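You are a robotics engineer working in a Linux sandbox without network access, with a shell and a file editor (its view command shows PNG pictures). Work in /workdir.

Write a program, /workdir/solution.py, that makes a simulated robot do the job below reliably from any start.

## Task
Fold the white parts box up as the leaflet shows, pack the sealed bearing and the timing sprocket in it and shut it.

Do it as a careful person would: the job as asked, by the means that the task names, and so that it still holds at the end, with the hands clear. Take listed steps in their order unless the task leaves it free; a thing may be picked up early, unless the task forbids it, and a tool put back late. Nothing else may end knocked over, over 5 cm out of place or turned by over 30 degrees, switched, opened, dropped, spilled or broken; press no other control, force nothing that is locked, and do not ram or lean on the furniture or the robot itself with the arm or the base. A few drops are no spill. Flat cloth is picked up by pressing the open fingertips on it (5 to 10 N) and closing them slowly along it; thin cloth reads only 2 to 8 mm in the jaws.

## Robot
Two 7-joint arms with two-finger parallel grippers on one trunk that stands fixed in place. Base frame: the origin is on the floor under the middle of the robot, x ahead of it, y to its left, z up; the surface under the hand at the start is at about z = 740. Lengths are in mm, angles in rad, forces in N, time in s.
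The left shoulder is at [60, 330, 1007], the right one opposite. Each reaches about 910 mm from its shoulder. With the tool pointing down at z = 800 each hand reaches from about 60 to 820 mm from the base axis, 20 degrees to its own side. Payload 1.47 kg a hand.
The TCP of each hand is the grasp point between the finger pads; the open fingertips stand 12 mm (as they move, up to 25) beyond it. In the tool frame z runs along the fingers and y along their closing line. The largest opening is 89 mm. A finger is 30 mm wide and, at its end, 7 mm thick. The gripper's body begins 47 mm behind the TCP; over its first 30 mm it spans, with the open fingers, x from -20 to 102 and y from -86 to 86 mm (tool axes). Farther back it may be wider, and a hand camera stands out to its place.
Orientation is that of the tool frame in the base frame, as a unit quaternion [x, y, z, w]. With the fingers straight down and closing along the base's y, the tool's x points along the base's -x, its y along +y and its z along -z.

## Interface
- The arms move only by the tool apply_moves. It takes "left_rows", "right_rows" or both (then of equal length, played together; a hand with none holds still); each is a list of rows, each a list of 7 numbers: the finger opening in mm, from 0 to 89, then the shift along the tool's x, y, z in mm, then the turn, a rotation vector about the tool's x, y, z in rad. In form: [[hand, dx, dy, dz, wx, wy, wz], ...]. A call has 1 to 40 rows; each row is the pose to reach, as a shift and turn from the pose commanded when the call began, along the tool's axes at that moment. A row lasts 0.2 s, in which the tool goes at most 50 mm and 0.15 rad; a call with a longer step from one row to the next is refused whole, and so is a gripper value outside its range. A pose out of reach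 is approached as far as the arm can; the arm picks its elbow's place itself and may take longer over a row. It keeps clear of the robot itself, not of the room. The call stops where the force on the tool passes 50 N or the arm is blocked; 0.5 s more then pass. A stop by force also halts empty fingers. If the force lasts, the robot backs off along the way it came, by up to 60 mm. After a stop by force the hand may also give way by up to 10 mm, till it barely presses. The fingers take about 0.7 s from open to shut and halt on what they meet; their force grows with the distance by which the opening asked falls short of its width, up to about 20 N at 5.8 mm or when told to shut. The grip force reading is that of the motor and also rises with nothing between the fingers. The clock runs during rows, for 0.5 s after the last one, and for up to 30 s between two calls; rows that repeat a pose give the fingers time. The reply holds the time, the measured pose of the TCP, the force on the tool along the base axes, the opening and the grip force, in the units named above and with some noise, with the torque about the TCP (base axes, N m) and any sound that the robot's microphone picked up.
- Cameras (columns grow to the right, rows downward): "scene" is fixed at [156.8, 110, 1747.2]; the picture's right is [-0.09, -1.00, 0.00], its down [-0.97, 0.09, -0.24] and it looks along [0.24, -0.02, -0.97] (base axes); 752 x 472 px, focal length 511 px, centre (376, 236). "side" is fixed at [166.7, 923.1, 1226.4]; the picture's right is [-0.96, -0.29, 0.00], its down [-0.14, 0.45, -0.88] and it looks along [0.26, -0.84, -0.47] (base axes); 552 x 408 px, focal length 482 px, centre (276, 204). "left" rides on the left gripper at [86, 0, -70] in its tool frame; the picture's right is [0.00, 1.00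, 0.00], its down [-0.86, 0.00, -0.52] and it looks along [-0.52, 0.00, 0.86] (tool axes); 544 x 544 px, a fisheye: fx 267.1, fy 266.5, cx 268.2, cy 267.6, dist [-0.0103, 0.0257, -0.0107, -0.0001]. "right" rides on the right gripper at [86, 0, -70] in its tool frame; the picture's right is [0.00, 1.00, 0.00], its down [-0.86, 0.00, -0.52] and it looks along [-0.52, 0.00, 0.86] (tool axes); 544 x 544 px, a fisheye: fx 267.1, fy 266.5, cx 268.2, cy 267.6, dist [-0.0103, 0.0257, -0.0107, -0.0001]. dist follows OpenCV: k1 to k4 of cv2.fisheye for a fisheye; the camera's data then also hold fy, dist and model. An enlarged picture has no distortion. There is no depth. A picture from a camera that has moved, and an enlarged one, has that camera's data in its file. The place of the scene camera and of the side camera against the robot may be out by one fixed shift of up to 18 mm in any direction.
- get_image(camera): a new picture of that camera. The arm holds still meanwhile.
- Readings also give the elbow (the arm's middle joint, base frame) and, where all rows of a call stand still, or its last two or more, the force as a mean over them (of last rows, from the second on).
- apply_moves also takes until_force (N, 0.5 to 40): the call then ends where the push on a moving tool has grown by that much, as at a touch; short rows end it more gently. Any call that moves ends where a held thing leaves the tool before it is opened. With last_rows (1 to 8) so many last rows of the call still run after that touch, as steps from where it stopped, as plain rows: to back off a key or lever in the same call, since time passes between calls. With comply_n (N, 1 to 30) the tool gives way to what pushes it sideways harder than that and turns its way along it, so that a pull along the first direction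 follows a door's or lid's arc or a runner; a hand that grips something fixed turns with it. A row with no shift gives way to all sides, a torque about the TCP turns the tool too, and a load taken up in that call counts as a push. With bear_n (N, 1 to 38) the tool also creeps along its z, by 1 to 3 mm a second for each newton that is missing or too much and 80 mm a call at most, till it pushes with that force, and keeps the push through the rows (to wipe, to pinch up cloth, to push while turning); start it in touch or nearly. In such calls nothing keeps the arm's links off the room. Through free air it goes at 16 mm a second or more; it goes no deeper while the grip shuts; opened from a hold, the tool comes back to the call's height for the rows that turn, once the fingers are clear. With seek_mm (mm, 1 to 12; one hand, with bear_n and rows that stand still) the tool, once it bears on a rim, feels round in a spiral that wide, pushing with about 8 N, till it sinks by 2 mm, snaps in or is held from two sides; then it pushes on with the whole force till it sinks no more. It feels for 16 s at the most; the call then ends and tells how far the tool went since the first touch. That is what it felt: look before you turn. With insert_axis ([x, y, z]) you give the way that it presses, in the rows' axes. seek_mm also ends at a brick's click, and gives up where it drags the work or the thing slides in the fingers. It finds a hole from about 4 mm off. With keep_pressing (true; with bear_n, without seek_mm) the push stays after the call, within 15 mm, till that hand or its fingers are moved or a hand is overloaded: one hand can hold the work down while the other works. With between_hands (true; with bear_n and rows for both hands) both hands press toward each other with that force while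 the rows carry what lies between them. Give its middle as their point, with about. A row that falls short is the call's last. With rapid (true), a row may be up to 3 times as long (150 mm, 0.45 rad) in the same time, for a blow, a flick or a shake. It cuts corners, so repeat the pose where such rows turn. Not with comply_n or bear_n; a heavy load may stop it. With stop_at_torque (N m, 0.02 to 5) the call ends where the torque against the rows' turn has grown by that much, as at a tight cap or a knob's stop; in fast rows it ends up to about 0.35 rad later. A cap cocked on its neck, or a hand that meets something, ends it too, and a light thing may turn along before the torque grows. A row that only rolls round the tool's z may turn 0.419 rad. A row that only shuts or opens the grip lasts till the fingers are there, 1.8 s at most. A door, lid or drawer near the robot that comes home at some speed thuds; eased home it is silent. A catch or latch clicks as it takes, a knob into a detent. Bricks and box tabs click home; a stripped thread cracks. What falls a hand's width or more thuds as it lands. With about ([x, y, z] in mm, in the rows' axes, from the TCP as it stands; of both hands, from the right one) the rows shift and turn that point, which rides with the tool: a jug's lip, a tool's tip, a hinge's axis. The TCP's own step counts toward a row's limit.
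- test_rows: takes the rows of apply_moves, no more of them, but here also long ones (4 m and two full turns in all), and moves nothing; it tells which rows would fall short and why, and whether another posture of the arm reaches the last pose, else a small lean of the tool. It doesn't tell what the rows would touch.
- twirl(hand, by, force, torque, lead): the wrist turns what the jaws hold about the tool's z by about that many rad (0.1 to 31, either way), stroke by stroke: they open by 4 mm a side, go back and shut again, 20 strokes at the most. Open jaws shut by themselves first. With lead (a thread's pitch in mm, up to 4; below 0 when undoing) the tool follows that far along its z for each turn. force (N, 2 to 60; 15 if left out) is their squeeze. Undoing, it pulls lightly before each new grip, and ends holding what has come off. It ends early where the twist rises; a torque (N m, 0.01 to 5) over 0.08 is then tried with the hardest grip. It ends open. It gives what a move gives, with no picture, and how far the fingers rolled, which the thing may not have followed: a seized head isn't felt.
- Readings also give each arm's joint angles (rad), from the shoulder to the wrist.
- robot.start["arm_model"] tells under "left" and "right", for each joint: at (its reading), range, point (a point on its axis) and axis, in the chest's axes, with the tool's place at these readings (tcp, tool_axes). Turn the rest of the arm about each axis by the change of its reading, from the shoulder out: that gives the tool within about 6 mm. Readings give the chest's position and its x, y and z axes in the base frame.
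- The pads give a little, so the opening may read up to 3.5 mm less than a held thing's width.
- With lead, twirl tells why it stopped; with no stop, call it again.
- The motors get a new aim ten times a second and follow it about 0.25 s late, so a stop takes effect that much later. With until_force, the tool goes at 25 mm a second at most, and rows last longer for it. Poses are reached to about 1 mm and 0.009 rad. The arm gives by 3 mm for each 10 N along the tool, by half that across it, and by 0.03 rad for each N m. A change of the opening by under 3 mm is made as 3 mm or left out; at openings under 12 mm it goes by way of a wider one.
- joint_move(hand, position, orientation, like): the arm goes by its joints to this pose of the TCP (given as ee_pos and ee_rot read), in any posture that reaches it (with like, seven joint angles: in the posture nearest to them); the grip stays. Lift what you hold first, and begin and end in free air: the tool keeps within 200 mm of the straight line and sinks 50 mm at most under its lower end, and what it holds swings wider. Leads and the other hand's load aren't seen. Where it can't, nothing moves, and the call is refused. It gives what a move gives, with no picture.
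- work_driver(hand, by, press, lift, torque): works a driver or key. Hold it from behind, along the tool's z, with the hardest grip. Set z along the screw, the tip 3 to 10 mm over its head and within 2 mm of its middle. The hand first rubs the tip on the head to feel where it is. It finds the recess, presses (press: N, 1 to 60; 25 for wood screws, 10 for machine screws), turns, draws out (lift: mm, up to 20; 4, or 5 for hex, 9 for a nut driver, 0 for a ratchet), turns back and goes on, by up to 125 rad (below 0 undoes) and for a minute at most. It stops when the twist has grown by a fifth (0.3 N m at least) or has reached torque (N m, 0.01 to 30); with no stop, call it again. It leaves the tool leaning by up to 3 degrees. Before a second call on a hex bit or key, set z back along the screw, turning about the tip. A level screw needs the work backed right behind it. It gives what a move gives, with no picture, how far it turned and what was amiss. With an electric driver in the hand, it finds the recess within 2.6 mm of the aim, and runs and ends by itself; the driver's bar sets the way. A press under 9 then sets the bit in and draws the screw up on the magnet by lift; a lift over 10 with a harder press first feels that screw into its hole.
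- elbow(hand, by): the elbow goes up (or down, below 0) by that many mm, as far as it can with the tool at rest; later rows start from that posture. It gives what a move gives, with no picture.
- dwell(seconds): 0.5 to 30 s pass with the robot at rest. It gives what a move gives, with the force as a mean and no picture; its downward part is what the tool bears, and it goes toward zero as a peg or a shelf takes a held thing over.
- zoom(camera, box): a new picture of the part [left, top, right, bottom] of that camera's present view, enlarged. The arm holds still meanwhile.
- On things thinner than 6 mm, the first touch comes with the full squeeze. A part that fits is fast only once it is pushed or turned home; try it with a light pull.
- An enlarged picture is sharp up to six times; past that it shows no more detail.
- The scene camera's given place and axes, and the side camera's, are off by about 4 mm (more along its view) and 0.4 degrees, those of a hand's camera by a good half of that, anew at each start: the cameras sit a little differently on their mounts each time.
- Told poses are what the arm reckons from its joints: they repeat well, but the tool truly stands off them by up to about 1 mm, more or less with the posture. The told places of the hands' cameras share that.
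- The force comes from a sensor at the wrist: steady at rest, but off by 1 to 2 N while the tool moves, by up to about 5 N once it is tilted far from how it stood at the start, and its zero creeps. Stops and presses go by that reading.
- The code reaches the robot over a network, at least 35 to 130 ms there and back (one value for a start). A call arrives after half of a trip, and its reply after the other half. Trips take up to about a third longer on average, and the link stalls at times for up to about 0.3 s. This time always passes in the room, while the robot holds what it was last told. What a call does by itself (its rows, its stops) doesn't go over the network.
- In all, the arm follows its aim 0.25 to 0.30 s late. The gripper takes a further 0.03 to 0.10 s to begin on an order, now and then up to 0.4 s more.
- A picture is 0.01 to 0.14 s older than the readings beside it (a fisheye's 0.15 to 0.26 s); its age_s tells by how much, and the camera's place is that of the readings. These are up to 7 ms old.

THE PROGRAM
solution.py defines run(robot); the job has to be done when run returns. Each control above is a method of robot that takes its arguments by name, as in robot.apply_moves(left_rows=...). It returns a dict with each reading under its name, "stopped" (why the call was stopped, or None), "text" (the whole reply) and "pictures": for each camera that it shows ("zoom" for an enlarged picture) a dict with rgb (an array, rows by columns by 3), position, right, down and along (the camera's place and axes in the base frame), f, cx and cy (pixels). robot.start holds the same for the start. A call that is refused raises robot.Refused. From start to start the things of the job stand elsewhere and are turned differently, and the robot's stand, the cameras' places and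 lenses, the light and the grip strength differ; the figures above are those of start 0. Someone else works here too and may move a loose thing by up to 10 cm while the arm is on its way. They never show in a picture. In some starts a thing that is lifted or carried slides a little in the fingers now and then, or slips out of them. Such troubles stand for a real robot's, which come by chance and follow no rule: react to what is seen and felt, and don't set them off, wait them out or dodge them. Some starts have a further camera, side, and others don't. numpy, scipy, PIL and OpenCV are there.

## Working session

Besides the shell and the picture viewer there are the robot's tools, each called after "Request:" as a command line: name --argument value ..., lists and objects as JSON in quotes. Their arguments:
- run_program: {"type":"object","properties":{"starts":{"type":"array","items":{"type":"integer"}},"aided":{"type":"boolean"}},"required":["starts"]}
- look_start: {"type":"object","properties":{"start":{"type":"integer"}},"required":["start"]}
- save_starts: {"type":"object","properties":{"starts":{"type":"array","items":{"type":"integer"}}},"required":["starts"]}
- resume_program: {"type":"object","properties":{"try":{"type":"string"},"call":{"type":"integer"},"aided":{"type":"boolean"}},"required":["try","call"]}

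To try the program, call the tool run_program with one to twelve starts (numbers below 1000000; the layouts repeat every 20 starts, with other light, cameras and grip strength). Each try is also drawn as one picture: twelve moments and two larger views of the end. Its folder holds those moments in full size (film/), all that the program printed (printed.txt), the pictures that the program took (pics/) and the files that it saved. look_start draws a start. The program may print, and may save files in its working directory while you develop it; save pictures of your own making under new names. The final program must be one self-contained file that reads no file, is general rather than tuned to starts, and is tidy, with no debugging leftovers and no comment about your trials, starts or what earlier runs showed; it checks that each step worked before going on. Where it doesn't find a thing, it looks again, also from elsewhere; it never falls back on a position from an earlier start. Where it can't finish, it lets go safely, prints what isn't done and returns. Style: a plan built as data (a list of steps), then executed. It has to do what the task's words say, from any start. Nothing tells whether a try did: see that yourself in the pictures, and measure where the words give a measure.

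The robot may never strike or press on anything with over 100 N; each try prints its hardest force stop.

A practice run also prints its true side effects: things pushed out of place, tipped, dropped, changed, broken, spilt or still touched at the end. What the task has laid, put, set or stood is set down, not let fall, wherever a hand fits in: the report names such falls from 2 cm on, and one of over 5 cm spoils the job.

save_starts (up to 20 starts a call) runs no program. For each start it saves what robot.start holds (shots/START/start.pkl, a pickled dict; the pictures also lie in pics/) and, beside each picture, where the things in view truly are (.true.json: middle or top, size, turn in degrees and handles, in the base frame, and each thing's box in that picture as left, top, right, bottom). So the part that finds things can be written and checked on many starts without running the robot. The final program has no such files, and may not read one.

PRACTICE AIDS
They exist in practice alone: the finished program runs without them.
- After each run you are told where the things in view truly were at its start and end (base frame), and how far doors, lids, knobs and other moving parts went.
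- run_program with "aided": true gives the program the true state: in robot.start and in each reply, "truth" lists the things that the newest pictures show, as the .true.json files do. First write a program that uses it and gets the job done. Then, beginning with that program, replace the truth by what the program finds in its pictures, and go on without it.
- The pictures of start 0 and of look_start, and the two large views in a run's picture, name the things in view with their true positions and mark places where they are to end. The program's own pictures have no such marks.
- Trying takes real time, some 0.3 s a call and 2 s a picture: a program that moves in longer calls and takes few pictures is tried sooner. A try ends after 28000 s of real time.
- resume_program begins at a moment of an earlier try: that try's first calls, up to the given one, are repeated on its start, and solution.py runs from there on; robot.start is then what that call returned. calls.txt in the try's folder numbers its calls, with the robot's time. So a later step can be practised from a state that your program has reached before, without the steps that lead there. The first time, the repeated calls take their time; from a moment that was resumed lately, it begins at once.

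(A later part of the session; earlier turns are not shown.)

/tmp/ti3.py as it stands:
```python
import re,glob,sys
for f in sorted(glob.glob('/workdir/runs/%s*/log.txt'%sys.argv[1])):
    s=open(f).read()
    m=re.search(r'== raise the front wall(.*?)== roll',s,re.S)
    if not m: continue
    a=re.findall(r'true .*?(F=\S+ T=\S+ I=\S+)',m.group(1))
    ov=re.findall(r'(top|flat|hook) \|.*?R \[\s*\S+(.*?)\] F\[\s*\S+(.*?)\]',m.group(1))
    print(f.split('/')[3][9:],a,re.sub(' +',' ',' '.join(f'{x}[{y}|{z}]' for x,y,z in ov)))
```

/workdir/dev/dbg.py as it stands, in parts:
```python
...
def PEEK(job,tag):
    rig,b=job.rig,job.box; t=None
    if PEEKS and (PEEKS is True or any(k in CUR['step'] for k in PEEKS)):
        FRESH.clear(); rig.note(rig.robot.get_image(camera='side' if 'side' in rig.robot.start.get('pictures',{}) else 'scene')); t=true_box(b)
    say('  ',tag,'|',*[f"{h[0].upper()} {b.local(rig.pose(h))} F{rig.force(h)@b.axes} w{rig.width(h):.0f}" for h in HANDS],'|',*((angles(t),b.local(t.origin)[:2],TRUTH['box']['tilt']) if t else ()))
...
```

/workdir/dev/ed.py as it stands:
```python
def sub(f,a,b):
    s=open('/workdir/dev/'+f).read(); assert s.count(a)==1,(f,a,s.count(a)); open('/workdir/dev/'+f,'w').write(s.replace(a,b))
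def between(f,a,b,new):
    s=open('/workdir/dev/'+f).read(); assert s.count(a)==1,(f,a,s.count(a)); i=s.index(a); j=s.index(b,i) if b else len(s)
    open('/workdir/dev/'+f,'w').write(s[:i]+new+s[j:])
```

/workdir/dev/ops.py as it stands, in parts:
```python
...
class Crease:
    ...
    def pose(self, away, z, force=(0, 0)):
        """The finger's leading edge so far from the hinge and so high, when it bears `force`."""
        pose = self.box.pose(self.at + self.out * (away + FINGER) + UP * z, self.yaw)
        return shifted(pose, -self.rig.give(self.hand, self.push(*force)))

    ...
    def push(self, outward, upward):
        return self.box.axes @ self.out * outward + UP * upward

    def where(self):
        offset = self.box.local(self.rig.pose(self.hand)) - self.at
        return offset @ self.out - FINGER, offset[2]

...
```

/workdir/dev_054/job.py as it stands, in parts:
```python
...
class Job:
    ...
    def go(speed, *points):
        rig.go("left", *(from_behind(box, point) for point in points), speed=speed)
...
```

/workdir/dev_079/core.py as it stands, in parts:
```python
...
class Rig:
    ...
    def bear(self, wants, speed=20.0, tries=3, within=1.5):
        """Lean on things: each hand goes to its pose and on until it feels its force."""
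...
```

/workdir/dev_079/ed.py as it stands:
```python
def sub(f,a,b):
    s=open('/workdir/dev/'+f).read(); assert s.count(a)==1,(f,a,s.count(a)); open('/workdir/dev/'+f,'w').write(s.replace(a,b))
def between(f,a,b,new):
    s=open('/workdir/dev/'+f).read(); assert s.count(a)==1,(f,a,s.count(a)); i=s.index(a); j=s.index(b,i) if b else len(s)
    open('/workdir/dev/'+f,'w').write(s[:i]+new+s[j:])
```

```bash
cd /workdir/dev; cat model.py; for r in 082_start55 082_start57 082_start61 082_start62 082_start63 082_start65; do echo $r; ./lg $r 'fold the far back ear' 'roll the inner' 220 | grep -E 'true|top|flat|over|hook|prise' | tail -8; done
```

```text
# ---------------------------------------------------------------- the blank

CARD = 3.0


def paired(name, parent, hinge, out, outline):
    """The panel on the robot's side of the box and its mirror image on the far side."""
    return {f"{where} {name}": (parent.format(where), vec(*hinge) * (side, 1), vec(*out) * (side, 1),
                                np.array(outline) * (side, 1)) for where, side in SIDES.items()}


def centred(parent, hinge, out, half):
    """A panel on the box's middle line, from the half of its outline with x > 0."""
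    return parent, vec(0, hinge), vec(0, out), np.array(half + [(-x, y) for x, y in half[::-1]])


SIDES = {"near": -1, "far": 1}
EAR = [(90.5, 88.3), (136.5, 88.3), (136.5, 128.3), (126.5, 148.3), (90.5, 148.3)]
WING = [(82, 150), (97, 157), (111, 171), (125.5, 200), (125.5, 294), (82, 311.5)]

# Panel: its parent, a point of its hinge, the way from the hinge into it, its flat outline.
PANELS = {
    "floor": centred(None, 0, 1, [(86.5, -91.5), (86.5, 91.5)]),
    **paired("side", "floor", (86.5, 0), (1, 0), [(86.5, -88.3), (138, -88.3), (138, 88.3), (86.5, 88.3)]),
    **paired("front ear", "{} side", (0, -88.3), (0, -1), [(x, -y) for x, y in EAR]),
    **paired("back ear", "{} side", (0, 88.3), (0, 1), EAR),
    "front wall": centred("floor", -91.5, -1, [(88.5, -91.5), (88.5, -142.6)]),
    "wall top": centred("front wall", -142.6, -1, [(84.5, -142.6), (84.5, -149.5)]),
    "inner wall": centred("wall top", -149.5, -1, [(84, -149.5), (81.5, -200)]),
    "back wall": centred("floor", 91.5, 1, [(87.5, 91.5), (87.5, 142.6)]),
    "lid": centred("back wall", 142.6, 1, [(83, 142.6), (83, 316)]),
    **paired("wing", "lid", (82, 0), (1, 0), WING),
    "flap": centred("lid", 316, 1, [(78, 316), (66, 360)]),
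}

NAMES = list(PANELS)
LEAST_FOLDS = [-35.0 if "ear" in name or name == "lid" else 0.0 for name in NAMES[1:]]    # these can hang backward


def is_fold(name, a, b):
    """Whether this edge of the panel is a crease rather than a cut."""
    lines = [(hinge, out) for other, (parent, hinge, out, _) in PANELS.items() if parent and name in (parent, other)]
    return any(abs((a - hinge) @ out) < 1.5 and abs((b - hinge) @ out) < 1.5 for hinge, out in lines)


class Slab:
    """One flat panel as a solid: its bounding planes, and points along its edges."""

    def __init__(self, name):
        outline = PANELS[name][3]
        normals, offsets, white, points, tangents = [UP, -UP], [CARD, 0.0], [True, True], [], []
        for a, b in zip(outline, np.roll(outline, -1, axis=0)):
            length = np.linalg.norm(b - a)
            tangent = np.r_[b - a, 0] / length
            normal = np.cross(tangent, UP)
            normal *= np.sign(normal[:2] @ (a - outline.mean(0)))
            normals.append(normal)
            offsets.append(normal[:2] @ a)
            white.append(is_fold(name, a, b))
            for far in np.arange(length % 6 / 2 + 3, length, 6):
                points += [np.r_[a, height] + far * tangent for height in (0, CARD)]
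                tangents += [tangent] * 2
        self.normals, self.offsets, self.white = np.array(normals), np.array(offsets), np.array(white)
        self.points, self.tangents = np.array(points), np.array(tangents)


SLABS = [Slab(name) for name in NAMES]
OWNER = np.concatenate([[index] * len(slab.points) for index, slab in enumerate(SLABS)])


class Box(Frame):
    """Where the blank lies and how far each of its panels is folded, in degrees."""

    def __init__(self, x, y, yaw, folds=None):
        super().__init__(x, y, yaw)
        self.folds = {name: 0.0 for name in NAMES[1:]} | (folds or {})

    def numbers(self):
        return vec(*self.origin[:2], self.yaw, *self.folds.values())

    @staticmethod
    def of(numbers):
        return Box(*numbers[:3], dict(zip(NAMES[1:], numbers[3:])))

    def folded(self, folds):
        return Box(*self.origin[:2], self.yaw, self.folds | folds)

    def placings(self):
        """Each panel's turn and shift from the flat drawing to the base frame."""
        placed = {NAMES[0]: (self.axes, self.origin)}
        for name, angle in self.folds.items():
            parent, hinge, out, _ = PANELS[name]
            turn, shift = placed[parent]
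            fold = cv2.Rodrigues(np.radians(angle) * vec(out[1], -out[0], 0))[0]
            pivot = vec(*hinge, CARD / 2)
            placed[name] = turn @ fold, shift + turn @ (pivot - fold @ pivot)
        return list(placed.values())

    def edges(self):
        """Points along all edges, and the edges' directions there."""
        placed = list(zip(SLABS, self.placings()))
        return (np.vstack([slab.points @ turn.T + shift for slab, (turn, shift) in placed]),
                np.vstack([slab.tangents @ turn.T for slab, (turn, _) in placed]))

    def distance(self, points):
        """About how far these points lie outside the flat blank, seen from above."""
        flat = self.local(points)[..., :2]
        return np.min([(flat @ slab.normals[2:, :2].T - slab.offsets[2:]).max(-1) for slab in SLABS], 0)

    def cast(self, eye, targets):
        """Where the rays from the eye first meet the card (1 at the target), and if it is white there."""
        depth, white = np.full(len(targets), np.inf), np.zeros(len(targets), bool)
        for slab, (turn, shift) in zip(SLABS, self.placings()):
            normals = slab.normals @ turn.T
            slope = (targets - eye) @ normals.T + 1e-12
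            cross = (slab.offsets - normals @ (eye - shift)) / slope
            entries = np.where(slope < 0, cross, -np.inf)
            entry = entries.max(1)
            hit = (entry < np.where(slope > 0, cross, np.inf).min(1)) & (entry < depth)
            depth[hit], white[hit] = entry[hit], slab.white[entries[hit].argmax(1)]
        return depth, white
082_start55
 true [445.2 16.9 0. ] b[150.8 -232.9 9. ] s[64.8 -300.9 10. ] tilt 0
 prise -4.3 [68.9 70.1] [4.4 1.4]
 top | L [-2.4 40.6 7.2] F[1.6 0.9 21.5] w0 R [0.1 -73. 59.1] F[0.5 -3.2 4. ] w0 |
 flat | L [-2.5 40.6 7.2] F[1.9 0.6 21.4] w0 R [-0.7 -72.2 52.5] F[3.9 -0.4 22.7] w0 |
 over | L [-2.5 40.6 7.2] F[1.4 0.8 21.8] w0 R [-0.2 -30.1 55.9] F[-0.5 -0.1 0.9] w0 |
 hook | L [-2.5 40.6 7.2] F[1.5 0.8 21.6] w0 R [0.4 -38. 25.7] F[-0.3 1.4 4.2] w0 |
 true [442.2 19.9 0. ] F=52 T=55 I=16 b[153.8 -235.9 9. ] s[67.8 -303.9 10. ] tilt 0
082_start57
 true [481.4 15.2 -1.8] b[-64.6 -285.3 9. ] s[182.8 -197.6 10. ] tilt 0
 prise -3.4 [70.2 71. ] [4.9 2.9]
 top | L [-0.7 39.8 7.2] F[-0. 0.1 25.8] w0 R [0.9 -74. 59.8] F[-0.1 -3. 3.6] w0 |
 flat | L [-0.6 40.2 7.2] F[0.5 -0.2 25.5] w0 R [-0.6 -73.3 52.5] F[3.1 -0.3 22.1] w0 |
 over | L [-0.7 40.2 7.2] F[0.1 -0.1 26. ] w0 R [-0.1 -31.4 56.7] F[-0.2 -0.2 1.4] w0 |
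 hook | L [-0.7 40.2 7.2] F[0.1 0.2 26. ] w0 R [0.4 -38.2 27.7] F[0.6 1. 4.6] w0 |
 true [480.2 17.2 -2.2] F=52 T=54 I=14 b[-61. -287.8 9. ] s[185.7 -198.1 10. ] tilt 0
082_start61
 true [401.7 6.9 0.7] b[-113. -273.6 9. ] s[73. -274.8 10. ] tilt 0
 prise -3.6 [69.9 70. ] [4.4 2.1]
 top | L [-2.2 40.9 7.4] F[1.4 0.6 22. ] w0 R [0.7 -74.7 59.4] F[-0.6 -4.1 4.1] w0 |
 flat | L [-2.2 41. 7.5] F[1.5 0.5 21.6] w0 R [0.7 -72.4 57.8] F[4. -0.8 24.6] w0 |
 over | L [-2.3 41. 7.4] F[1.3 0.8 22.2] w0 R [1.6 -31.1 60. ] F[0.7 -2.5 5.3] w0 |
 MSG stopped in row 6 (right hand): the force on the tool passed its limit at 58 N (the readings are from after the stop); the commanded pose is now the measured one
TROUBLE raise the front wall : a move was cut short (stopped in row 6 (right hand): the force on the tool passed its limit at 58 N (the readings are from after the stop); the commanded pose is now the measured one)
 true [400.2 13.9 0.7] F=58 T=31 I=11 b[-111.6 -280.6 9. ] s[74.4 -281.8 10. ] tilt 0
082_start62
 true [508.7 -2.7 3.3] b[129.5 -311.4 9. ] s[28.7 -322.5 10. ] tilt 0
 prise -2.0 [72.6 70.1] [4.8 2.2]
 top | L [-1.1 40. 7.3] F[1.3 0.5 24.9] w0 R [0.5 -75.7 59.2] F[-0.1 -2.8 3.8] w0 |
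 flat | L [-1. 40.1 7.3] F[1.6 0.3 24.5] w0 R [0.5 -75.4 55.6] F[1.2 -0.6 23. ] w0 |
 over | L [-1.1 40.1 7.3] F[1.1 0.4 25.2] w0 R [-0.5 -33.6 56.4] F[0.2 -0.6 2. ] w0 |
 hook | L [-1.1 40.1 7.3] F[1.1 0.4 25.1] w0 R [0.1 -38.3 26.3] F[0.9 1.8 4.1] w0 |
 true [506.7 -0.4 3.3] F=52 T=51 I=14 b[131.4 -313.7 9. ] s[30.5 -324.9 10. ] tilt 0
082_start63
 true [442.2 0.4 0.7] b[-169.7 -208.4 9. ] s[99.6 -269.6 10. ] tilt 0
 prise -1.9 [72.2 70.6] [4.3 2.1]
 top | L [-1. 41. 7.3] F[0.5 0.3 23.7] w0 R [0.2 -76.6 59.8] F[-1.4 -5.1 5.3] w0 |
 flat | L [-1. 41. 7.3] F[0.4 -0. 23.6] w0 R [-0.8 -70.8 50.9] F[6.8 2.2 18.7] w0 |
 over | L [-1. 41. 7.3] F[0.4 0.2 23.8] w0 R [-0.5 -33.2 57.4] F[0.7 -0.7 2. ] w0 |
 hook | L [-1.1 41. 7.3] F[0.3 0.2 23.7] w0 R [-0.1 -37.4 28.9] F[-0.6 2.8 7.3] w0 |
 true [440.3 2.9 0.4] F=62 T=59 I=2 b[-166.9 -211.6 9. ] s[102.6 -271.7 10. ] tilt 0
 true [440.4 3.1 0.4] F=62 T=59 I=2 W-?1 b[-167. -211.8 9. ] s[102.6 -271.9 10. ] tilt 0
082_start65
 true [445.7 4.9 0.7] b[-65.1 -280.1 9. ] s[191.2 -175.2 10. ] tilt 0
 prise -2.4 [72.1 70.1] [5. 1.4]
 top | L [-2.1 39.9 6.9] F[1.6 1.6 23. ] w0 R [1.2 -75.5 59.2] F[-0. -2.8 3.4] w0 |
 flat | L [-2.2 40. 6.9] F[1.9 1.3 22.7] w0 R [1.1 -75. 55.1] F[3.3 -1.1 23.1] w0 |
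 over | L [-2.2 39.9 6.9] F[1.6 1.7 23.1] w0 R [-0.4 -32.9 56.7] F[0.3 -0.2 1.9] w0 |
 hook | L [-2.2 39.9 6.9] F[1.6 1.4 23.1] w0 R [0.7 -39. 26.5] F[-0.1 2.1 3.7] w0 |
 true [442.7 6.9 0.7] F=52 T=51 I=15 b[-62.1 -282.2 9. ] s[194.2 -177.2 10. ] tilt 0
```

```bash
cd /workdir/dev; ./mk -r 082_start63 'raise the front' "UNTIL='raise the front wall'" "PEEKS=True" "ATTEMPTS=1"; ls ../runs/082_start63 ../runs/082_start63/pics | head -40; cat ../runs/082_start63/printed.txt | tail -30
```

```text
082_start63 raise the front wall call 266
../runs/082_start63:
calls.txt
film
film.png
last.pkl
log.txt
looks.pkl
pics
printed.txt
solution.py
state.pkl

../runs/082_start63/pics:
000_left.json
000_left.png
000_right.json
000_right.png
000_scene.json
000_scene.png
000_side.json
000_side.png
006_left.json
006_left.png
007_right.json
007_right.png
012_left.json
012_left.png
013_right.json
013_right.png
021_right.json
021_right.png
024_left.json
024_left.png
045_left.json
045_left.png
046_right.json
046_right.png
052_right.json
052_right.png
053_left.json
TROUBLE roll the inner wall down till its tabs click : the inner wall does not come down
The box is folded, packed and shut.
```

Request:
resume_program --try "082_start63" --call 266 --aided true

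```text
start 63: the program ran to its end; ended at 565 s after 44 calls; force stops 0; side effects: none; picture: runs/083_start63/film.png
truly, at the start (base frame, mm): white parts box middle [470.0, 31.0, 741.0], turned 22.0 degrees; sealed bearing middle [275.0, -210.0, 749.0], turned 142.0 degrees; white parts box inside top [469.0, 33.0, 743.0], turned 22.0 degrees; timing sprocket middle [545.0, -210.0, 750.0], turned -62.0 degrees; white parts box left front ear middle [410.0, -120.0, 741.0], turned to -0.0 degrees (shut 90.0, open 0.0); white parts box inner wall middle [535.0, -131.0, 741.0], turned to 0.0 degrees (shut 90.0, open 0.0); white parts box wall top middle [525.0, -104.0, 741.0], turned to -0.0 degrees (shut 90.0, open 0.0); white parts box right side middle [574.0, 73.0, 741.0], turned to 0.0 degrees (shut 90.0, open 0.0); white parts box front wall middle [514.0, -78.0, 741.0], turned to -0.0 degrees (shut 90.0, open 0.0); white parts box right back ear middle [530.0, 181.0, 741.0], turned to 0.0 degrees (shut 90.0, open 0.0); white parts box back wall middle [426.0, 140.0, 741.0], turned to -0.0 degrees (shut 90.0, open 0.0); leaflet middle [765.0, 92.0, 873.0], turned -85.0 degrees; white parts box left side middle [366.0, -11.0, 741.0], turned to 0.0 degrees (shut 90.0, open 0.0); white parts box right front ear middle [618.0, -36.0, 741.0], turned to -0.0 degrees (shut 90.0, open 0.0); white parts box left back ear middle [322.0, 97.0, 741.0], turned to 0.0 degrees (shut 90.0, open 0.0); white parts box right lid wing middle [477.0, 285.0, 741.0], turned to 0.0 degrees (shut 90.0, open 0.0)
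truly, at the end (base frame, mm): white parts box middle [440.0, 3.0, 742.0], turned 0.0 degrees; sealed bearing middle [275.0, -210.0, 749.0], turned 142.0 degrees; white parts box inside top [440.0, 4.0, 743.0], turned 0.0 degrees; timing sprocket middle [545.0, -268.0, 750.0], turned -63.0 degrees; white parts box inner wall middle [441.0, -108.0, 810.0], turned to 16.9 degrees (shut 90.0, open 0.0); white parts box wall top middle [441.0, -120.0, 785.0], turned to 49.3 degrees (shut 90.0, open 0.0); white parts box left front ear middle [381.0, -87.0, 769.0], turned to 89.0 degrees (shut 90.0, open 0.0); white parts box front wall middle [441.0, -105.0, 762.0], turned to 51.4 degrees (shut 90.0, open 0.0); white parts box left side middle [352.0, 2.0, 767.0], turned to 85.8 degrees (shut 90.0, open 0.0); white parts box lid flap middle [438.0, 339.0, 742.0], turned to 0.0 degrees (shut 90.0, open 0.0); white parts box right front ear middle [500.0, -86.0, 769.0], turned to 88.6 degrees (shut 90.0, open 0.0); white parts box left lid wing middle [336.0, 234.0, 742.0], turned to 0.0 degrees (shut 90.0, open 0.0); white parts box lid middle [438.0, 232.0, 741.0], turned to -0.0 degrees (shut 90.0, open 0.0); white parts box right side middle [529.0, 3.0, 767.0], turned to 85.2 degrees (shut 90.0, open 0.0); white parts box left back ear middle [380.0, 91.0, 769.0], turned to 89.4 degrees (shut 90.0, open 0.0); white parts box right lid wing middle [540.0, 236.0, 742.0], turned to 0.0 degrees (shut 90.0, open 0.0)
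truly, parts that move: white parts box left front ear turns from 90 (shut) to 0 (open) degrees: -0 at the start, -22.7 to 169.8 on the way, 89 at the end; white parts box inner wall turns from 90 (shut) to 0 (open) degrees: 0 at the start, 0 to 37.3 on the way, 16.9 at the end; white parts box wall top turns from 90 (shut) to 0 (open) degrees: -0 at the start, -0 to 96.3 on the way, 49.3 at the end; white parts box right side turns from 90 (shut) to 0 (open) degrees: 0 at the start, 0 to 143.4 on the way, 85.2 at the end; white parts box front wall turns from 90 (shut) to 0 (open) degrees: -0 at the start, -0 to 91.4 on the way, 51.4 at the end; white parts box right back ear turns from 90 (shut) to 0 (open) degrees: 0 at the start, -20.1 to 171.1 on the way, 90 at the end; white parts box back wall turns from 90 (shut) to 0 (open) degrees: -0 at the start, -0.1 to -0 on the way, 0 at the end; white parts box left side turns from 90 (shut) to 0 (open) degrees: 0 at the start, 0 to 144.3 on the way, 85.8 at the end
The box is folded, packed and shut.
```

```bash
cd /workdir/dev; for r in 074 079 080; do echo $r; python3 /tmp/ti3.py $r; done; diff ../dev_079/job.py job.py | head -80; cat ../runs/083_start63/log.txt | grep -v bear | tail -20
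```

```text
074
73 ['F=50 T=51 I=15'] hook[ -38.8 26.7| 1.1 4.4]
76 ['F=49 T=51 I=15'] hook[ -38.9 26.9| 1.5 4.2]
78 ['F=50 T=50 I=16'] hook[ -37.7 25.9| 1.5 3.9]
80 ['F=50 T=36 I=32'] hook[ -38.2 25.9| 0.9 2.6]
81 ['F=49 T=51 I=15'] hook[ -38.4 26. | 1.6 3.9]
83 ['F=49 T=51 I=15'] hook[ -38.4 26.4| 1.1 4.2]
84 ['F=49 T=51 I=15'] hook[ -38.2 26.5| 1.8 3.5]
85 ['F=50 T=51 I=15'] hook[ -38.9 26.8| 1.6 4.3]
86 ['F=50 T=48 I=18'] hook[ -38.1 25.9| 1. 3. ]
87 ['F=50 T=51 I=15'] hook[ -38.9 26.5| 1.4 3.7]
88 ['F=49 T=50 I=14'] hook[ -38.9 26.9| 1.5 4.4]
079
80 ['F=46 T=46 I=29'] top[ -74.4 59.7| -0.5 5.1] flat[ -74.4 51. | -0.7 23.4] hook[ -38.5 25.6| 2.8 1.9]
82 ['F=46 T=47 I=25'] top[ -76.3 59.6| -0.9 4.4] flat[ -75.5 51.8| -0.8 23.9] hook[ -38. 26.4| 2.4 2.2]
89 ['F=46 T=46 I=25'] top[ -74.7 58.8| 0.4 5.2] flat[ -73.6 52. | -0.1 23.7] hook[ -36.8 25.3| 3.7 1.8]
90 ['F=49 T=53 I=17'] top[ -74.9 60. | -0.3 3.9] flat[ -74.1 51.7| -0.9 22.9] hook[ -39.1 25.4| 1.3 3.1]
91 ['F=52 T=54 I=14'] top[ -76.2 59.4| -2.7 4.8] flat[ -75.3 52.6| -1.8 23.8] hook[ -38.4 26.9| 1.9 4.2]
92 ['F=52 T=53 I=14'] top[ -76.9 59.9| -2.8 5.4] flat[ -75.8 52.8| 0.2 22.6] hook[ -38.7 26.9| 1.2 4.5]
93 ['F=46 T=46 I=28'] top[ -75.9 60. | -0. 4.7] flat[ -74.4 52.3| -1.9 24.5] hook[ -37.9 25.9| 1.7 2.4]
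94 ['F=46 T=46 I=31'] top[ -75.6 59.4| 0.1 5. ] flat[ -74.9 52.2| 0.3 18.8] hook[ -37.9 25.8| 3.4 2.7]
95 ['F=52 T=54 I=14'] top[ -75.1 60.1| -3.2 5. ] flat[ -73.9 51.6| -1.1 21.7] hook[ -38.3 26.7| 1.4 4.3]
96 ['F=52 T=54 I=14'] top[ -75.8 60.2| -3.2 4. ] flat[ -74.7 52.3| -1.4 23.7] hook[ -39.1 26.8| 1.3 3.8]
97 ['F=48 T=52 I=16'] top[ -76.9 60. | -0.6 4.4] flat[ -76.3 51.7| -0.3 23.7] hook[ -38.4 26.3| 0.8 4.1]
99 ['F=52 T=54 I=14'] top[ -76.3 59.5| -2.7 4.6] flat[ -74.9 52.8| -1.2 24.2] hook[ -38.3 26.8| 1. 4.1]
080
47 ['F=48 T=51 I=19'] top[ -72.6 59.2| -1. 3.6] flat[ -73. 51.8| -1.4 23.5] hook[ -37.5 25.7| 2.5 1.7]
48 ['F=49 T=54 I=15'] top[ -72.8 59. | -0.7 3.5] flat[ -74.5 52.1| -0.4 23.8] hook[ -38.6 26.4| 0.9 4.5]
53 ['F=51 T=52 I=14'] top[ -74.8 59.3| -2.6 3.9] flat[ -74.4 53.8| -0.9 24.2] hook[ -38.4 26.1| 1.6 3.7]
55 ['F=48 T=53 I=18'] top[ -72.7 59.4| -0.8 4.3] flat[ -73.2 52. | -0.3 22.4] hook[ -38.6 25.8| 2.4 1.7]
56 ['F=48 T=52 I=18'] top[ -73.7 59.3| 0.1 4.1] flat[ -74.3 51.9| -1. 24.8] hook[ -38.7 25.1| 3.1 1.6]
80 ['F=47 T=49 I=24'] top[ -72.8 59.5| -0.2 4.2] flat[ -73.3 51. | -0.5 22.9] hook[ -38.1 25.6| 2.3 2.8]
82 ['F=49 T=54 I=14'] top[ -74.1 59.3| -0.3 3.1] flat[ -74.4 51.7| -1.4 22.9] hook[ -38.9 26.8| 2.1 3.9]
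89 ['F=47 T=48 I=22'] top[ -73.1 59.3| -0.5 4.2] flat[ -72.7 52.1| -1. 23.3] hook[ -37.7 25.3| 2.8 2.6]
90 ['F=48 T=52 I=18'] top[ -74.7 58.9| -0.1 4.4] flat[ -73.4 51.4| -1.6 23. ] hook[ -38.6 24.6| 2.3 1.4]
93 ['F=49 T=54 I=14'] top[ -73.2 59.7| -0.5 4.2] flat[ -74.1 52.1| -0.7 22.7] hook[ -38.1 27.3| 1.7 3.7]
94 ['F=38 T=49 I=14'] top[ -73.1 58.9| -0.2 5.2] flat[ -72. 52.9| 0.1 16.4] hook[ -40.6 24. | 0.4 0.3]
99 ['F=51 T=50 I=15'] top[ -74.8 59.2| -3.4 5.2] flat[ -74.4 55.2| -1. 23.7] hook[ -38.9 26.2| 1.6 3.9]
84c84
<     def reach(self, goals):
---
>     def reach(self, goals, eyes=None):
90c90
<         self.confirm(goals)
---
>         self.confirm(eyes or goals)
95,96c95,98
<     def confirm(self, hands):
<         if agreement(self.views(hands), self.box) < (0.3 if self.attempt else 0.52):
---
>     def confirm(self, hands, least=0.52, parts=()):
>         """Give up the attempt unless the box still lies as seen, with these parts stowed in it."""
>         views = self.views(hands)
>         if agreement(views, self.box) < least * (0.58 if self.attempt else 1):
97a100,102
>         for name in parts:
>             if self.sees(views, name, self.box.origin[:2], 66) and not self.is_stowed(name):
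>                 raise Failed(f"the {name} has been moved")
258,259c263,265
<     over = (56, 64), (36, 72), (15, 77), (0, 80), (-10, 78), (-19, 72), (-25, 64), (-28, 57)
<     rig.go("right", *(crease.pose(*point) for point in over), speed=40.0, rest=2)
---
>     up = (60, 72), (40, 80), (15, 88), (0, 92), (-12, 90), (26, 90), (30, 62)
>     over = (14, 66), (0, 70), (-10, 69), (-18, 65), (-25, 61), (-30, 57)
>     rig.go("right", *(crease.pose(*point) for point in up + over), speed=40.0, rest=2)
276,278d281
<     def wide(wall, roll):
<         return from_front(box, on_inner_wall(wall, roll, 36), 40, 62)
< 
295,296c298,300
<     hold = hold_floor(job, wide(35, 40))
<     follow(wide(48, 50), wide(60, 60), wide(75, 75), upright(vec(0, -68, 61), 40))
---
>     start, *rising = (from_front(box, vec(0, y, z), 40, 33) for y, z in ((-152, 48), (-110, 56), (-68, 61)))
>     hold = hold_floor(job, start)
>     follow(*rising)
504,505c508,514
< def tuck_flap(job):
<     """The left hand brings the lid over and backs the box; the right one, astride the lid's end, steers the flap in."""
---
> def on_flap(box, lid, flap):
>     """The right hand's lower fingertip on the flap, the upper one just over the lid."""
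>     return from_front(box, on_back(20, 88, lid, flap), 45, 30, finger=-1)
> 
> 
> def bring_lid_over(job):
>     """The left hand pushes the lid over, leaves it to the right one, and goes to back the box."""
508,510d516
< 
<     def at_flap(lid, flap):
<         return from_front(box, on_back(20, 88, lid, flap), 45, 30, finger=-1)
512c518,521
<     job.reach({"right": shifted(stop, box.axes @ (0, -12, 0)), "left": from_behind(box, vec(0, 280, 40))})
---
>     job.reach({"right": shifted(stop, box.axes @ (0, -12, 0))}, eyes=["left"])
>     job.confirm(["left"], 0.75, PARTS)
>     rig.go("left", *(from_behind(box, vec(0, 280, z)) for z in (110, 40)), speed=150.0, rest=2)
>     rig.tare("left")
518,519c527,528
<     rig.go("right", shifted(stop, clear), shifted(at_flap(58, 55), clear), at_flap(58, 55), speed=80.0)
<     rig.go("right", at_flap(70, 62), speed=30.0, rest=2)
---
>     rig.go("right", shifted(stop, clear), shifted(on_flap(box, 58, 55), clear), on_flap(box, 58, 55), speed=80.0)
>     rig.go("right", on_flap(box, 70, 62), speed=30.0, rest=2)
524c533,538
<     rig.go("right", at_flap(71, 80), at_flap(72, 104), speed=30.0, rest=2)
---
> 
> 
> def tuck_flap(job, lid):
>     """Steer the flap in behind the front wall, further in if it lands on the wall's top."""
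>     rig, box = job.rig, job.box
>     rig.go("right", on_flap(box, lid, 80), on_flap(box, lid, 112), speed=30.0, rest=2)
526,529c540,545
<     rig.go("right", at_flap(79, 102), at_flap(82, 101), speed=30.0, rest=2)
<     PEEK(job, 'in')
<     rig.go("right", on_lid(box, 83, 30), on_lid(box, 84), speed=12.0, rest=2)
<     PEEK(job, 'handed')
   confirm 0.87 moved 1.4
   bench 0.1 [-0.   2.7]
   feel 5.0 1.1 [112.8   1.6] [-0.  -0.1]
   feel 2.0 0.6 [109.8   0.6] [ 0.1 -0.1]
   feel -1.5 1.1 [107.1   1.3] [2.7 0.3]
   touch [107.1   1.3] [2.7 0.3]
   seat [107.1   0.2] [5.2 3.2]
   bite [106.7   0. ] [3.5 0.2]
   seat [106.3   0.1] [4.3 3.2]
   bite [105.9   0.1] [5.5 0.9]
   prise -1.9 [72.4 70.2] [4.7 2.3]
   top | L [-0.8 40.1  7.2] F[ 0.6  0.4 24.9] w0 R [  0.8 -75.3  59.8] F[-0.3 -2.3  3. ] w0 | S-=85 S+=85 Ef-=107 Ef+=105 Eb-=89 Eb+=90 F=91 T=70 I=9 [0.4 1.7] 0
   flat | L [-0.8 40.1  7.2] F[ 0.8  0.2 24.4] w0 R [  0.5 -75.1  55.6] F[ 3.6 -0.7 22.5] w0 | S-=86 S+=86 Ef-=106 Ef+=104 Eb-=89 Eb+=90 F=91 T=66 I=30 [0.4 1.7] 0
   over | L [-0.8 40.1  7.2] F[ 0.6  0.5 24.9] w0 R [ -0.6 -32.9  56.8] F[-0.2 -0.3  1.7] w0 | S-=86 S+=86 Ef-=95 Ef+=95 Eb-=89 Eb+=90 F=91 T=66 I=24 [0.4 1.7] 0
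   hook | L [-0.8 40.1  7.2] F[ 0.4  0.4 24.8] w0 R [ -0.1 -39.5  26. ] F[0.  1.1 3.2] w0 | S-=90 S+=90 Ef-=92 Ef+=92 Eb-=89 Eb+=90 F=90 T=96 I=37 [0.4 1.7] 0
   true [439.8   2.6   0.4] S-=86 S+=85 Ef-=89 Ef+=89 Eb-=89 Eb+?89 F=51 T=49 I=17 b[-166.4 -211.4    9. ] s[ 103.1 -271.4   10. ] tilt 0
   seen [438.6   2.4   0.2] S-=87 S+=85 Ef-=90 Ef+=90 Eb-=88 Eb+=88 F=52 T=41 I=27 W-=1 agree 0.94
   VISION ERR [-1.2 -0.2 -0.2] {'T': -9, 'I': 10}
   parts b[-165.5 -210.2] s[ 103.8 -272.7] []
END t= 564.3
```

```bash
cd /workdir/dev; for r in ../runs/07[49]_* ../runs/08[02]_*; do echo -n "$(basename $r): "; grep -h TROUBLE $r/log.txt | cut -c9-110 | tr '\n' ';'; echo; done
```

```text
074_start73: 
074_start76: shut the lid : the box has been moved;
074_start78: 
074_start80: roll the inner wall down till its tabs click : a move was cut short (stopped in row 6 (left hand): the;roll the inner wall down till its tabs click : a move was cut short (stopped in row 8 (right hand): th;roll the inner wall down till its tabs click : a move was cut short (stopped in row 4 (right hand): th;
074_start81: pack the bearing : a move was cut short (stopped in row 8 (right hand): the held thing left the tool; ;pack the bearing : a move was cut short (stopped in row 10 (right hand): the held thing left the tool;;
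074_start82: fold the near side : the card's edge slid off the finger;fold the near side : the card's edge slid off the finger;fold the near side : the card's edge is not where it was seen;fold the near side : the card's edge slid off the finger;fold the near side : the card's edge slid off the finger;
074_start83: pack the sprocket : a move was cut short (stopped in row 7 (right hand): the held thing left the tool;;
074_start84: 
074_start85: 
074_start86: 
074_start87: 
074_start88: 
079_start80: roll the inner wall down till its tabs click : the inner wall has jammed between the jaws;roll the inner wall down till its tabs click : the inner wall has jammed between the jaws;roll the inner wall down till its tabs click : the inner wall has jammed between the jaws;roll the inner wall down till its tabs click : the inner wall has jammed between the jaws;roll the inner wall down till its tabs click : the inner wall has jammed between the jaws;
079_start82: 
079_start89: shut the lid : the box has been moved;
079_start90: shut the lid : the box has been moved;
079_start91: 
079_start92: 
079_start93: shut the lid : the box has been moved;
079_start94: fold the near wing : a move was cut short (stopped in row 4 (left hand): the force on the tool passed ;
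079_start95: pack the bearing : a move was cut short (stopped in row 6 (right hand): the held thing left the tool; ;
079_start96: shut the lid : the box has been moved;
079_start97: 
079_start99: fold the near wing : a move was cut short (stopped in row 4 (left hand): the force on the tool passed ;pack the bearing : a move was cut short (stopped in row 3 (right hand): the held thing left the tool; ;shut the lid : the box has been moved;
080_start47: 
080_start48: pack the sprocket : a move was cut short (stopped in row 3 (right hand): the held thing left the tool;;
080_start53: fold the far wing : the box has been moved;
080_start55: shut the lid : a move was cut short (stopped in row 3 (right hand): the held thing left the tool; the ;shut the lid : a move was cut short (stopped in row 11 (right hand): the force on the tool passed its ;shut the lid : a move was cut short (stopped in row 11 (right hand): the force on the tool passed its ;shut the lid : a move was cut short (stopped in row 11 (right hand): the force on the tool passed its ;shut the lid : a move was cut short (stopped in row 11 (right hand): the force on the tool passed its ;
080_start56: 
080_start80: pack the sprocket : the jaws did not get the sprocket;shut the lid : a move was cut short (stopped in row 3 (right hand): the held thing left the tool; the ;
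080_start82: 
080_start89: 
080_start90: 
080_start93: move the bearing out of the way : the jaws did not get the bearing;
080_start94: 
080_start99: move the bearing out of the way : a move was cut short (stopped in row 3 (right hand): the held thing ;
082_start55: 
082_start57: 
082_start58: 
082_start59: 
082_start61: raise the front wall : a move was cut short (stopped in row 6 (right hand): the force on the tool pass;roll the inner wall down till its tabs click : the inner wall does not come down;
082_start62: 
082_start63: roll the inner wall down till its tabs click : the inner wall does not come down;
082_start65: 
082_start66: fold the near side : the card's edge slid off the finger;
082_start80: fold the far side : the card's edge is not where it was seen;fold the flap : the box has been moved;
082_start89: 
082_start94: 
```

```bash
cd /workdir/runs; for r in 074_start73 079_start80 080_start47 082_start55; do echo "--- $r"; sed -n '/^def raise_front/,/^def roll_front/p' $r/solution.py | sed -n '8,24p'; done; for r in 080_start* 082_start*; do echo -n "$r: "; grep -A40 '== raise the front' $r/log.txt | grep -m1 ' true ' | sed 's/Eb.*F=/F=/' | cut -c1-100; done
```

```text
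--- 074_start73
    else:
        rig.go("right", crease.pose(100, 25), crease.pose(75, 55), speed=60.0)
    over = (60, 72), (40, 80), (15, 88), (0, 92), (-15, 90), (-30, 84), (-40, 72), (-42, 65), (-43, 57), (-72, 56)
    rig.go("right", *(crease.pose(*point) for point in over), speed=40.0, rest=2)
    PEEK(job, 'over')
    rig.go("right", *(box.pose(on_inner_wall(90, roll, 40) + (0, FINGER, -3), -270) for roll in (105, 120, 135)),
           speed=30.0, rest=2)
    PEEK(job, 'hook')
    rig.go("right", *(crease.pose(*point) for point in ((-72, 50), (-60, 70), (-30, 100), (0, 110))), speed=50.0)


def roll_front(job):
--- 079_start80
    else:
        rig.go("right", crease.pose(100, 25), crease.pose(75, 55), speed=60.0)
    over = (56, 64), (36, 72), (15, 77), (0, 80), (-10, 78), (-19, 72), (-25, 64), (-28, 57)
    rig.go("right", *(crease.pose(*point) for point in over), speed=40.0, rest=2)
    PEEK(job, 'top')
    flat = box.pose((0, -76, 53), -270, (0, 8))     # the tabs reach their slots only if the upper crease is well set
    rig.bear({"right": (flat, crease.push(3, 26))}, within=4.0)
    PEEK(job, 'flat')
    rig.go("right", crease.pose(-32, 56), crease.pose(-72, 56), speed=40.0, rest=2)
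    PEEK(job, 'over')
    rig.go("right", *(box.pose(on_inner_wall(90, roll, 40) + (0, FINGER, -3), -270) for roll in (105, 120, 135)),
           speed=30.0, rest=2)
    PEEK(job, 'hook')
    rig.go("right", *(crease.pose(*point) for point in ((-72, 50), (-60, 70), (-30, 100), (0, 110))), speed=50.0)


def roll_front(job):
--- 080_start47
    else:
        rig.go("right", crease.pose(100, 25), crease.pose(75, 55), speed=60.0)
    over = (60, 72), (44, 61), (28, 63), (14, 68), (0, 72), (-9, 71), (-17, 68), (-25, 63), (-30, 57)
    rig.go("right", *(crease.pose(*point) for point in over), speed=40.0, rest=2)
    PEEK(job, 'top')
    flat = box.pose((0, -76, 53), -270, (0, 8))     # the tabs reach their slots only if the upper crease is well set
    rig.bear({"right": (flat, crease.push(3, 26))}, within=4.0)
    PEEK(job, 'flat')
    rig.go("right", crease.pose(-32, 56), crease.pose(-72, 56), speed=40.0, rest=2)
    PEEK(job, 'over')
    rig.go("right", *(box.pose(on_inner_wall(90, roll, 40) + (0, FINGER, -3), -270) for roll in (105, 120, 135)),
           speed=30.0, rest=2)
    PEEK(job, 'hook')
    rig.go("right", *(crease.pose(*point) for point in ((-72, 50), (-60, 70), (-30, 100), (0, 110))), speed=50.0)


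def roll_front(job):
--- 082_start55
    else:
        rig.go("right", crease.pose(100, 25), crease.pose(75, 55), speed=60.0)
    up = (60, 72), (40, 80), (15, 88), (0, 92), (-12, 90), (26, 90), (30, 62)
    over = (14, 66), (0, 70), (-10, 69), (-18, 65), (-25, 61), (-30, 57)
    rig.go("right", *(crease.pose(*point) for point in up + over), speed=40.0, rest=2)
    PEEK(job, 'top')
    flat = box.pose((0, -76, 53), -270, (0, 8))     # the tabs reach their slots only if the upper crease is well set
    rig.bear({"right": (flat, crease.push(3, 26))}, within=4.0)
    PEEK(job, 'flat')
    rig.go("right", crease.pose(-32, 56), crease.pose(-72, 56), speed=40.0, rest=2)
    PEEK(job, 'over')
    rig.go("right", *(box.pose(on_inner_wall(90, roll, 40) + (0, FINGER, -3), -270) for roll in (105, 120, 135)),
           speed=30.0, rest=2)
    PEEK(job, 'hook')
    rig.go("right", *(crease.pose(*point) for point in ((-72, 50), (-60, 70), (-30, 100), (0, 110))), speed=50.0)


080_start47:    true [449.6  10.4   1.1] S-=86 S+=85 Ef-=89 Ef+=88 F=48 T=51 I=19 b[-131.6 -260.9    9. ] s[ -32.
080_start48:    true [470.8   5.1   0. ] S-=86 S+=86 Ef-=88 Ef+=88 F=49 T=54 I=15 b[ -61.8 -273.1    9. ] s[175.2
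080_start53:    true [515.6   9.6   1.1] S-=85 S+=85 Ef-=89 Ef+=88 F=51 T=52 I=14 b[  64.  -279.9    9. ] s[ 210.
080_start55:    true [441.5  18.9   0. ] S-=86 S+=85 Ef-=89 Ef+=88 F=48 T=53 I=18 b[ 154.5 -234.9    9. ] s[  68.
080_start56:    true [486.3  12.9  -0.7] S-=87 S+=86 Ef-=89 Ef+=88 F=48 T=52 I=18 b[ -74.9 -281.8    9. ] s[  67.
080_start80:    true [453.4  16.1   2.2] S-=86 S+=85 Ef-=88 Ef+=88 F=47 T=49 I=24 b[  61.5 -287.7    9. ] s[-193.
080_start82:    true [505.3  -2.9   1.8] S-=86 S+=85 Ef-=89 Ef+=88 F=49 T=54 I=14 b[ 141.2 -307.7    9. ] s[  41.
080_start89:    true [441.1  13.6   3.6] S-=86 S+=85 Ef-=88 Ef+=88 F=47 T=48 I=22 b[ -85.5 -276.8    9. ] s[  91.
080_start90:    true [486.    1.1   4.4] S-=86 S+=85 Ef-=89 Ef+=88 F=48 T=52 I=18 b[ -53.5 -301.8    9. ] s[ 162.
080_start93:    true [513.2   9.4  -2.9] S-=86 S+=85 Ef-=89 Ef+=88 F=49 T=54 I=14 W+?1 b[ -66.1 -281.1    9. ] s[
080_start94:    true [348.6  13.2   1.8] S-=86 S+=86 Ef-=89 Ef+=90 F=38 T=49 I=14 b[ -61.8 -295.4    9. ] s[ 141.
080_start99:    true [481.4  10.6   4. ] S-=86 S+=85 Ef-=89 Ef+=89 F=51 T=50 I=15 b[ -91.7 -272.8    9. ] s[ 156.
082_start55:    true [442.2  19.9   0. ] S-=86 S+=86 Ef-=89 Ef+=89 F=52 T=55 I=16 b[ 153.8 -235.9    9. ] s[  67.
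082_start57:    true [480.2  17.2  -2.2] S-=86 S+=85 Ef-=89 Ef+=88 F=52 T=54 I=14 b[ -61.  -287.8    9. ] s[ 185.
082_start58:    true [477.2   3.6   0. ] S-=86 S+=85 Ef-=89 Ef+=88 F=52 T=53 I=14 b[ 149.8 -219.6    9. ] s[ -71.
082_start59:    true [473.8  11.9   1.8] S-=86 S+=85 Ef-=89 Ef+=88 F=52 T=53 I=16 b[ -74.5 -277.7    9. ] s[ 172.
082_start61:    true [400.2  13.9   0.7] S-=74 S+=74 Ef-=89 Ef+=93 F=58 T=31 I=11 b[-111.6 -280.6    9. ] s[  74.
082_start62:    true [506.7  -0.4   3.3] S-=87 S+=86 Ef-=89 Ef+=89 F=52 T=51 I=14 b[ 131.4 -313.7    9. ] s[  30.
082_start63:    true [440.3   2.9   0.4] S-=69 S+=68 Ef-=97 Ef+=97 F=62 T=59 I=2 b[-166.9 -211.6    9. ] s[ 102.6
082_start65:    true [442.7   6.9   0.7] S-=86 S+=86 Ef-=89 Ef+=89 F=52 T=51 I=15 b[ -62.1 -282.2    9. ] s[ 194.
082_start66:    true [454.5   8.    5.1] S-=86 S+=86 Ef-=89 Ef+=88 F=52 T=53 I=14 b[  -9.1 -265.3    9. ] s[ 174.
082_start80:    true [452.9  17.4   2.2] S-=86 S+=85 Ef-=89 Ef+=88 F=52 T=53 I=14 b[  62. -288.    9.] s[-193.5 -
082_start89:    true [439.4  14.6   4. ] S-=86 S+=85 Ef-=89 Ef+=88 F=52 T=52 I=15 b[ -86.  -277.2    9. ] s[  90.
082_start94:    true [348.6  13.6   1.8] S-=86 S+=86 Ef-=89 Ef+=89 F=52 T=52 I=15 b[ -62.8 -295.8    9. ] s[ 141.
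```

```bash
cd /workdir/dev; rm -rf ../dev_082; cp -r /workdir/dev ../dev_082; python3 - <<'E'
from ed import *
sub('job.py',"""    over = (14, 66), (0, 70), (-10, 69), (-18, 65), (-25, 61), (-30, 57)
""","""    over = (14, 66), (0, 70), (-10, 69), (-18, 65), (-25, 61), (-30, 58), (-35, 57), (-29, 57)
""")
sub('job.py',"""    rig.bear({"right": (flat, crease.push(3, 26))}, within=4.0)
    PEEK(job, 'flat')
    rig.go("right", crease.pose(-32, 56), crease.pose(-72, 56), speed=40.0, rest=2)
""","""    rig.bear({"right": (flat, crease.push(-1, 26))}, within=4.0)
    PEEK(job, 'flat')
    rig.go("right", crease.pose(-30, max(56, crease.where()[1] + 3)), crease.pose(-72, 56), speed=40.0, rest=2)
""")
E
./mk -r 082_start63 'raise the front' "UNTIL='roll the inner wall down till its tabs click'" "PEEKS=['raise']" "ATTEMPTS=2"
```

```text
082_start63 raise the front wall call 266
```

Request:
resume_program --try "082_start63" --call 266 --aided true

```text
start 63: the program ran to its end; ended at 651 s after 97 calls; force stops 0; side effects: none; picture: runs/084_start63/film.png
truly, at the start (base frame, mm): white parts box middle [470.0, 31.0, 741.0], turned 22.0 degrees; sealed bearing middle [275.0, -210.0, 749.0], turned 142.0 degrees; white parts box inside top [469.0, 33.0, 743.0], turned 22.0 degrees; timing sprocket middle [545.0, -210.0, 750.0], turned -62.0 degrees; white parts box left front ear middle [410.0, -120.0, 741.0], turned to -0.0 degrees (shut 90.0, open 0.0); white parts box inner wall middle [535.0, -131.0, 741.0], turned to 0.0 degrees (shut 90.0, open 0.0); white parts box wall top middle [525.0, -104.0, 741.0], turned to -0.0 degrees (shut 90.0, open 0.0); white parts box right side middle [574.0, 73.0, 741.0], turned to 0.0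 degrees (shut 90.0, open 0.0); white parts box front wall middle [514.0, -78.0, 741.0], turned to -0.0 degrees (shut 90.0, open 0.0); white parts box right back ear middle [530.0, 181.0, 741.0], turned to 0.0 degrees (shut 90.0, open 0.0); white parts box back wall middle [426.0, 140.0, 741.0], turned to -0.0 degrees (shut 90.0, open 0.0); leaflet middle [765.0, 92.0, 873.0], turned -85.0 degrees; white parts box left side middle [366.0, -11.0, 741.0], turned to 0.0 degrees (shut 90.0, open 0.0); white parts box right front ear middle [618.0, -36.0, 741.0], turned to -0.0 degrees (shut 90.0, open 0.0); white parts box left back ear middle [322.0, 97.0, 741.0], turned to 0.0 degrees (shut 90.0, open 0.0); white parts box right lid wing middle [477.0, 285.0, 741.0], turned to 0.0 degrees (shut 90.0, open 0.0)
truly, at the end (base frame, mm): white parts box middle [437.0, 4.0, 742.0], turned 0.0 degrees; sealed bearing middle [275.0, -210.0, 749.0], turned 142.0 degrees; white parts box inside top [437.0, 6.0, 743.0], turned 0.0 degrees; timing sprocket middle [545.0, -268.0, 750.0], turned -63.0 degrees; white parts box wall top middle [437.0, -84.0, 793.0], turned to 88.7 degrees (shut 90.0, open 0.0); white parts box left front ear middle [380.0, -85.0, 767.0], turned to 89.6 degrees (shut 90.0, open 0.0); white parts box front wall middle [437.0, -88.0, 767.0], turned to 89.4 degrees (shut 90.0, open 0.0); white parts box inner wall middle [437.0, -80.0, 768.0], turned to 90.5 degrees (shut 90.0, open 0.0); white parts box left side middle [350.0, 4.0, 767.0], turned to 89.1 degrees (shut 90.0, open 0.0); white parts box lid flap middle [434.0, 341.0, 742.0], turned to 0.0 degrees (shut 90.0, open 0.0); white parts box right front ear middle [495.0, -84.0, 767.0],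 turned to 89.6 degrees (shut 90.0, open 0.0); white parts box left lid wing middle [333.0, 236.0, 742.0], turned to 0.0 degrees (shut 90.0, open 0.0); white parts box lid middle [435.0, 234.0, 742.0], turned to -0.0 degrees (shut 90.0, open 0.0); white parts box right side middle [523.0, 5.0, 767.0], turned to 89.1 degrees (shut 90.0, open 0.0); white parts box left back ear middle [378.0, 92.0, 767.0], turned to 89.4 degrees (shut 90.0, open 0.0); white parts box right lid wing middle [537.0, 238.0, 742.0], turned to 0.0 degrees (shut 90.0, open 0.0)
truly, parts that move: white parts box left front ear turns from 90 (shut) to 0 (open) degrees: -0 at the start, -0 to 98.1 on the way, 89.6 at the end; white parts box inner wall turns from 90 (shut) to 0 (open) degrees: 0 at the start, 0 to 108.8 on the way, 90.5 at the end; white parts box wall top turns from 90 (shut) to 0 (open) degrees: -0 at the start, -0 to 98.4 on the way, 88.7 at the end; white parts box right side turns from 90 (shut) to 0 (open) degrees: 0 at the start, 0 to 91 on the way, 89.1 at the end; white parts box front wall turns from 90 (shut) to 0 (open) degrees: -0 at the start, -0 to 90.6 on the way, 89.4 at the end; white parts box right back ear turns from 90 (shut) to 0 (open) degrees: 0 at the start, 0 to 90 on the way, 90 at the end; white parts box back wall turns from 90 (shut) to 0 (open) degrees: -0 at the start, -0 to 0.4 on the way, 0 at the end; white parts box left side turns from 90 (shut) to 0 (open) degrees: 0 at the start, 0 to 90.6 on the way, 89.1 at the end
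The box is folded, packed and shut.
```

```bash
cd /workdir/dev; grep -E 'top|flat|over|hook|true|TROUBLE|click' ../runs/084_start63/log.txt | sed 's/L \[.*w0 R/R/' | cut -c1-170; ./mk -r 082_start61 'raise the front' "UNTIL='roll the inner wall down till its tabs click'" "PEEKS=['raise']" "ATTEMPTS=2"
```

```text
   top | R [  0.7 -73.6  60.5] F[-0.6  0.4  4.2] w0 | S-=85 S+=85 Ef-=98 Ef+=102 Eb-=89 Eb+=90 F=90 T=70 I=10 [-0.4  1.7] 0
   flat | R [ -0.6 -76.7  52.1] F[ 3.8  2.9 22.3] w0 | S-=90 S+=91 Ef-=89 Ef+=93 Eb-=89 Eb+=90 F=86 T=96 I=5 [-0.4  1.7] 0
   over | R [ -0.1 -33.   56.8] F[-0.2 -0.4  1.2] w0 | S-=88 S+=88 Ef-=93 Ef+=95 Eb-=89 Eb+=90 F=89 T=83 I=6 [-0.6  1.7] 0
   hook | R [  0.3 -38.7  26.8] F[-0.2  2.1  3.6] w0 | S-=91 S+=91 Ef-=93 Ef+=93 Eb-=89 Eb+=90 F=91 T=98 I=34 [-0.6  1.7] 0
   true [439.3   2.6   0.4] S-=86 S+=85 Ef-=88 Ef+=88 Eb-=89 Eb+?89 F=51 T=56 I=14 b[-165.9 -211.4    9. ] s[ 103.6 -271.4   10. ] tilt 0
== roll the inner wall down till its tabs click t=564 call=310
  MSG heard: click, click
   true [436.6   4.4   0.4] S-=89 S+=89 Ef-=90 Ef+=90 Eb-=89 Eb+?88 F=89 T=89 I=90 b[-163.2 -213.2    9. ] s[ 106.4 -273.2   10. ] tilt 0
082_start61 raise the front wall call 275
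```

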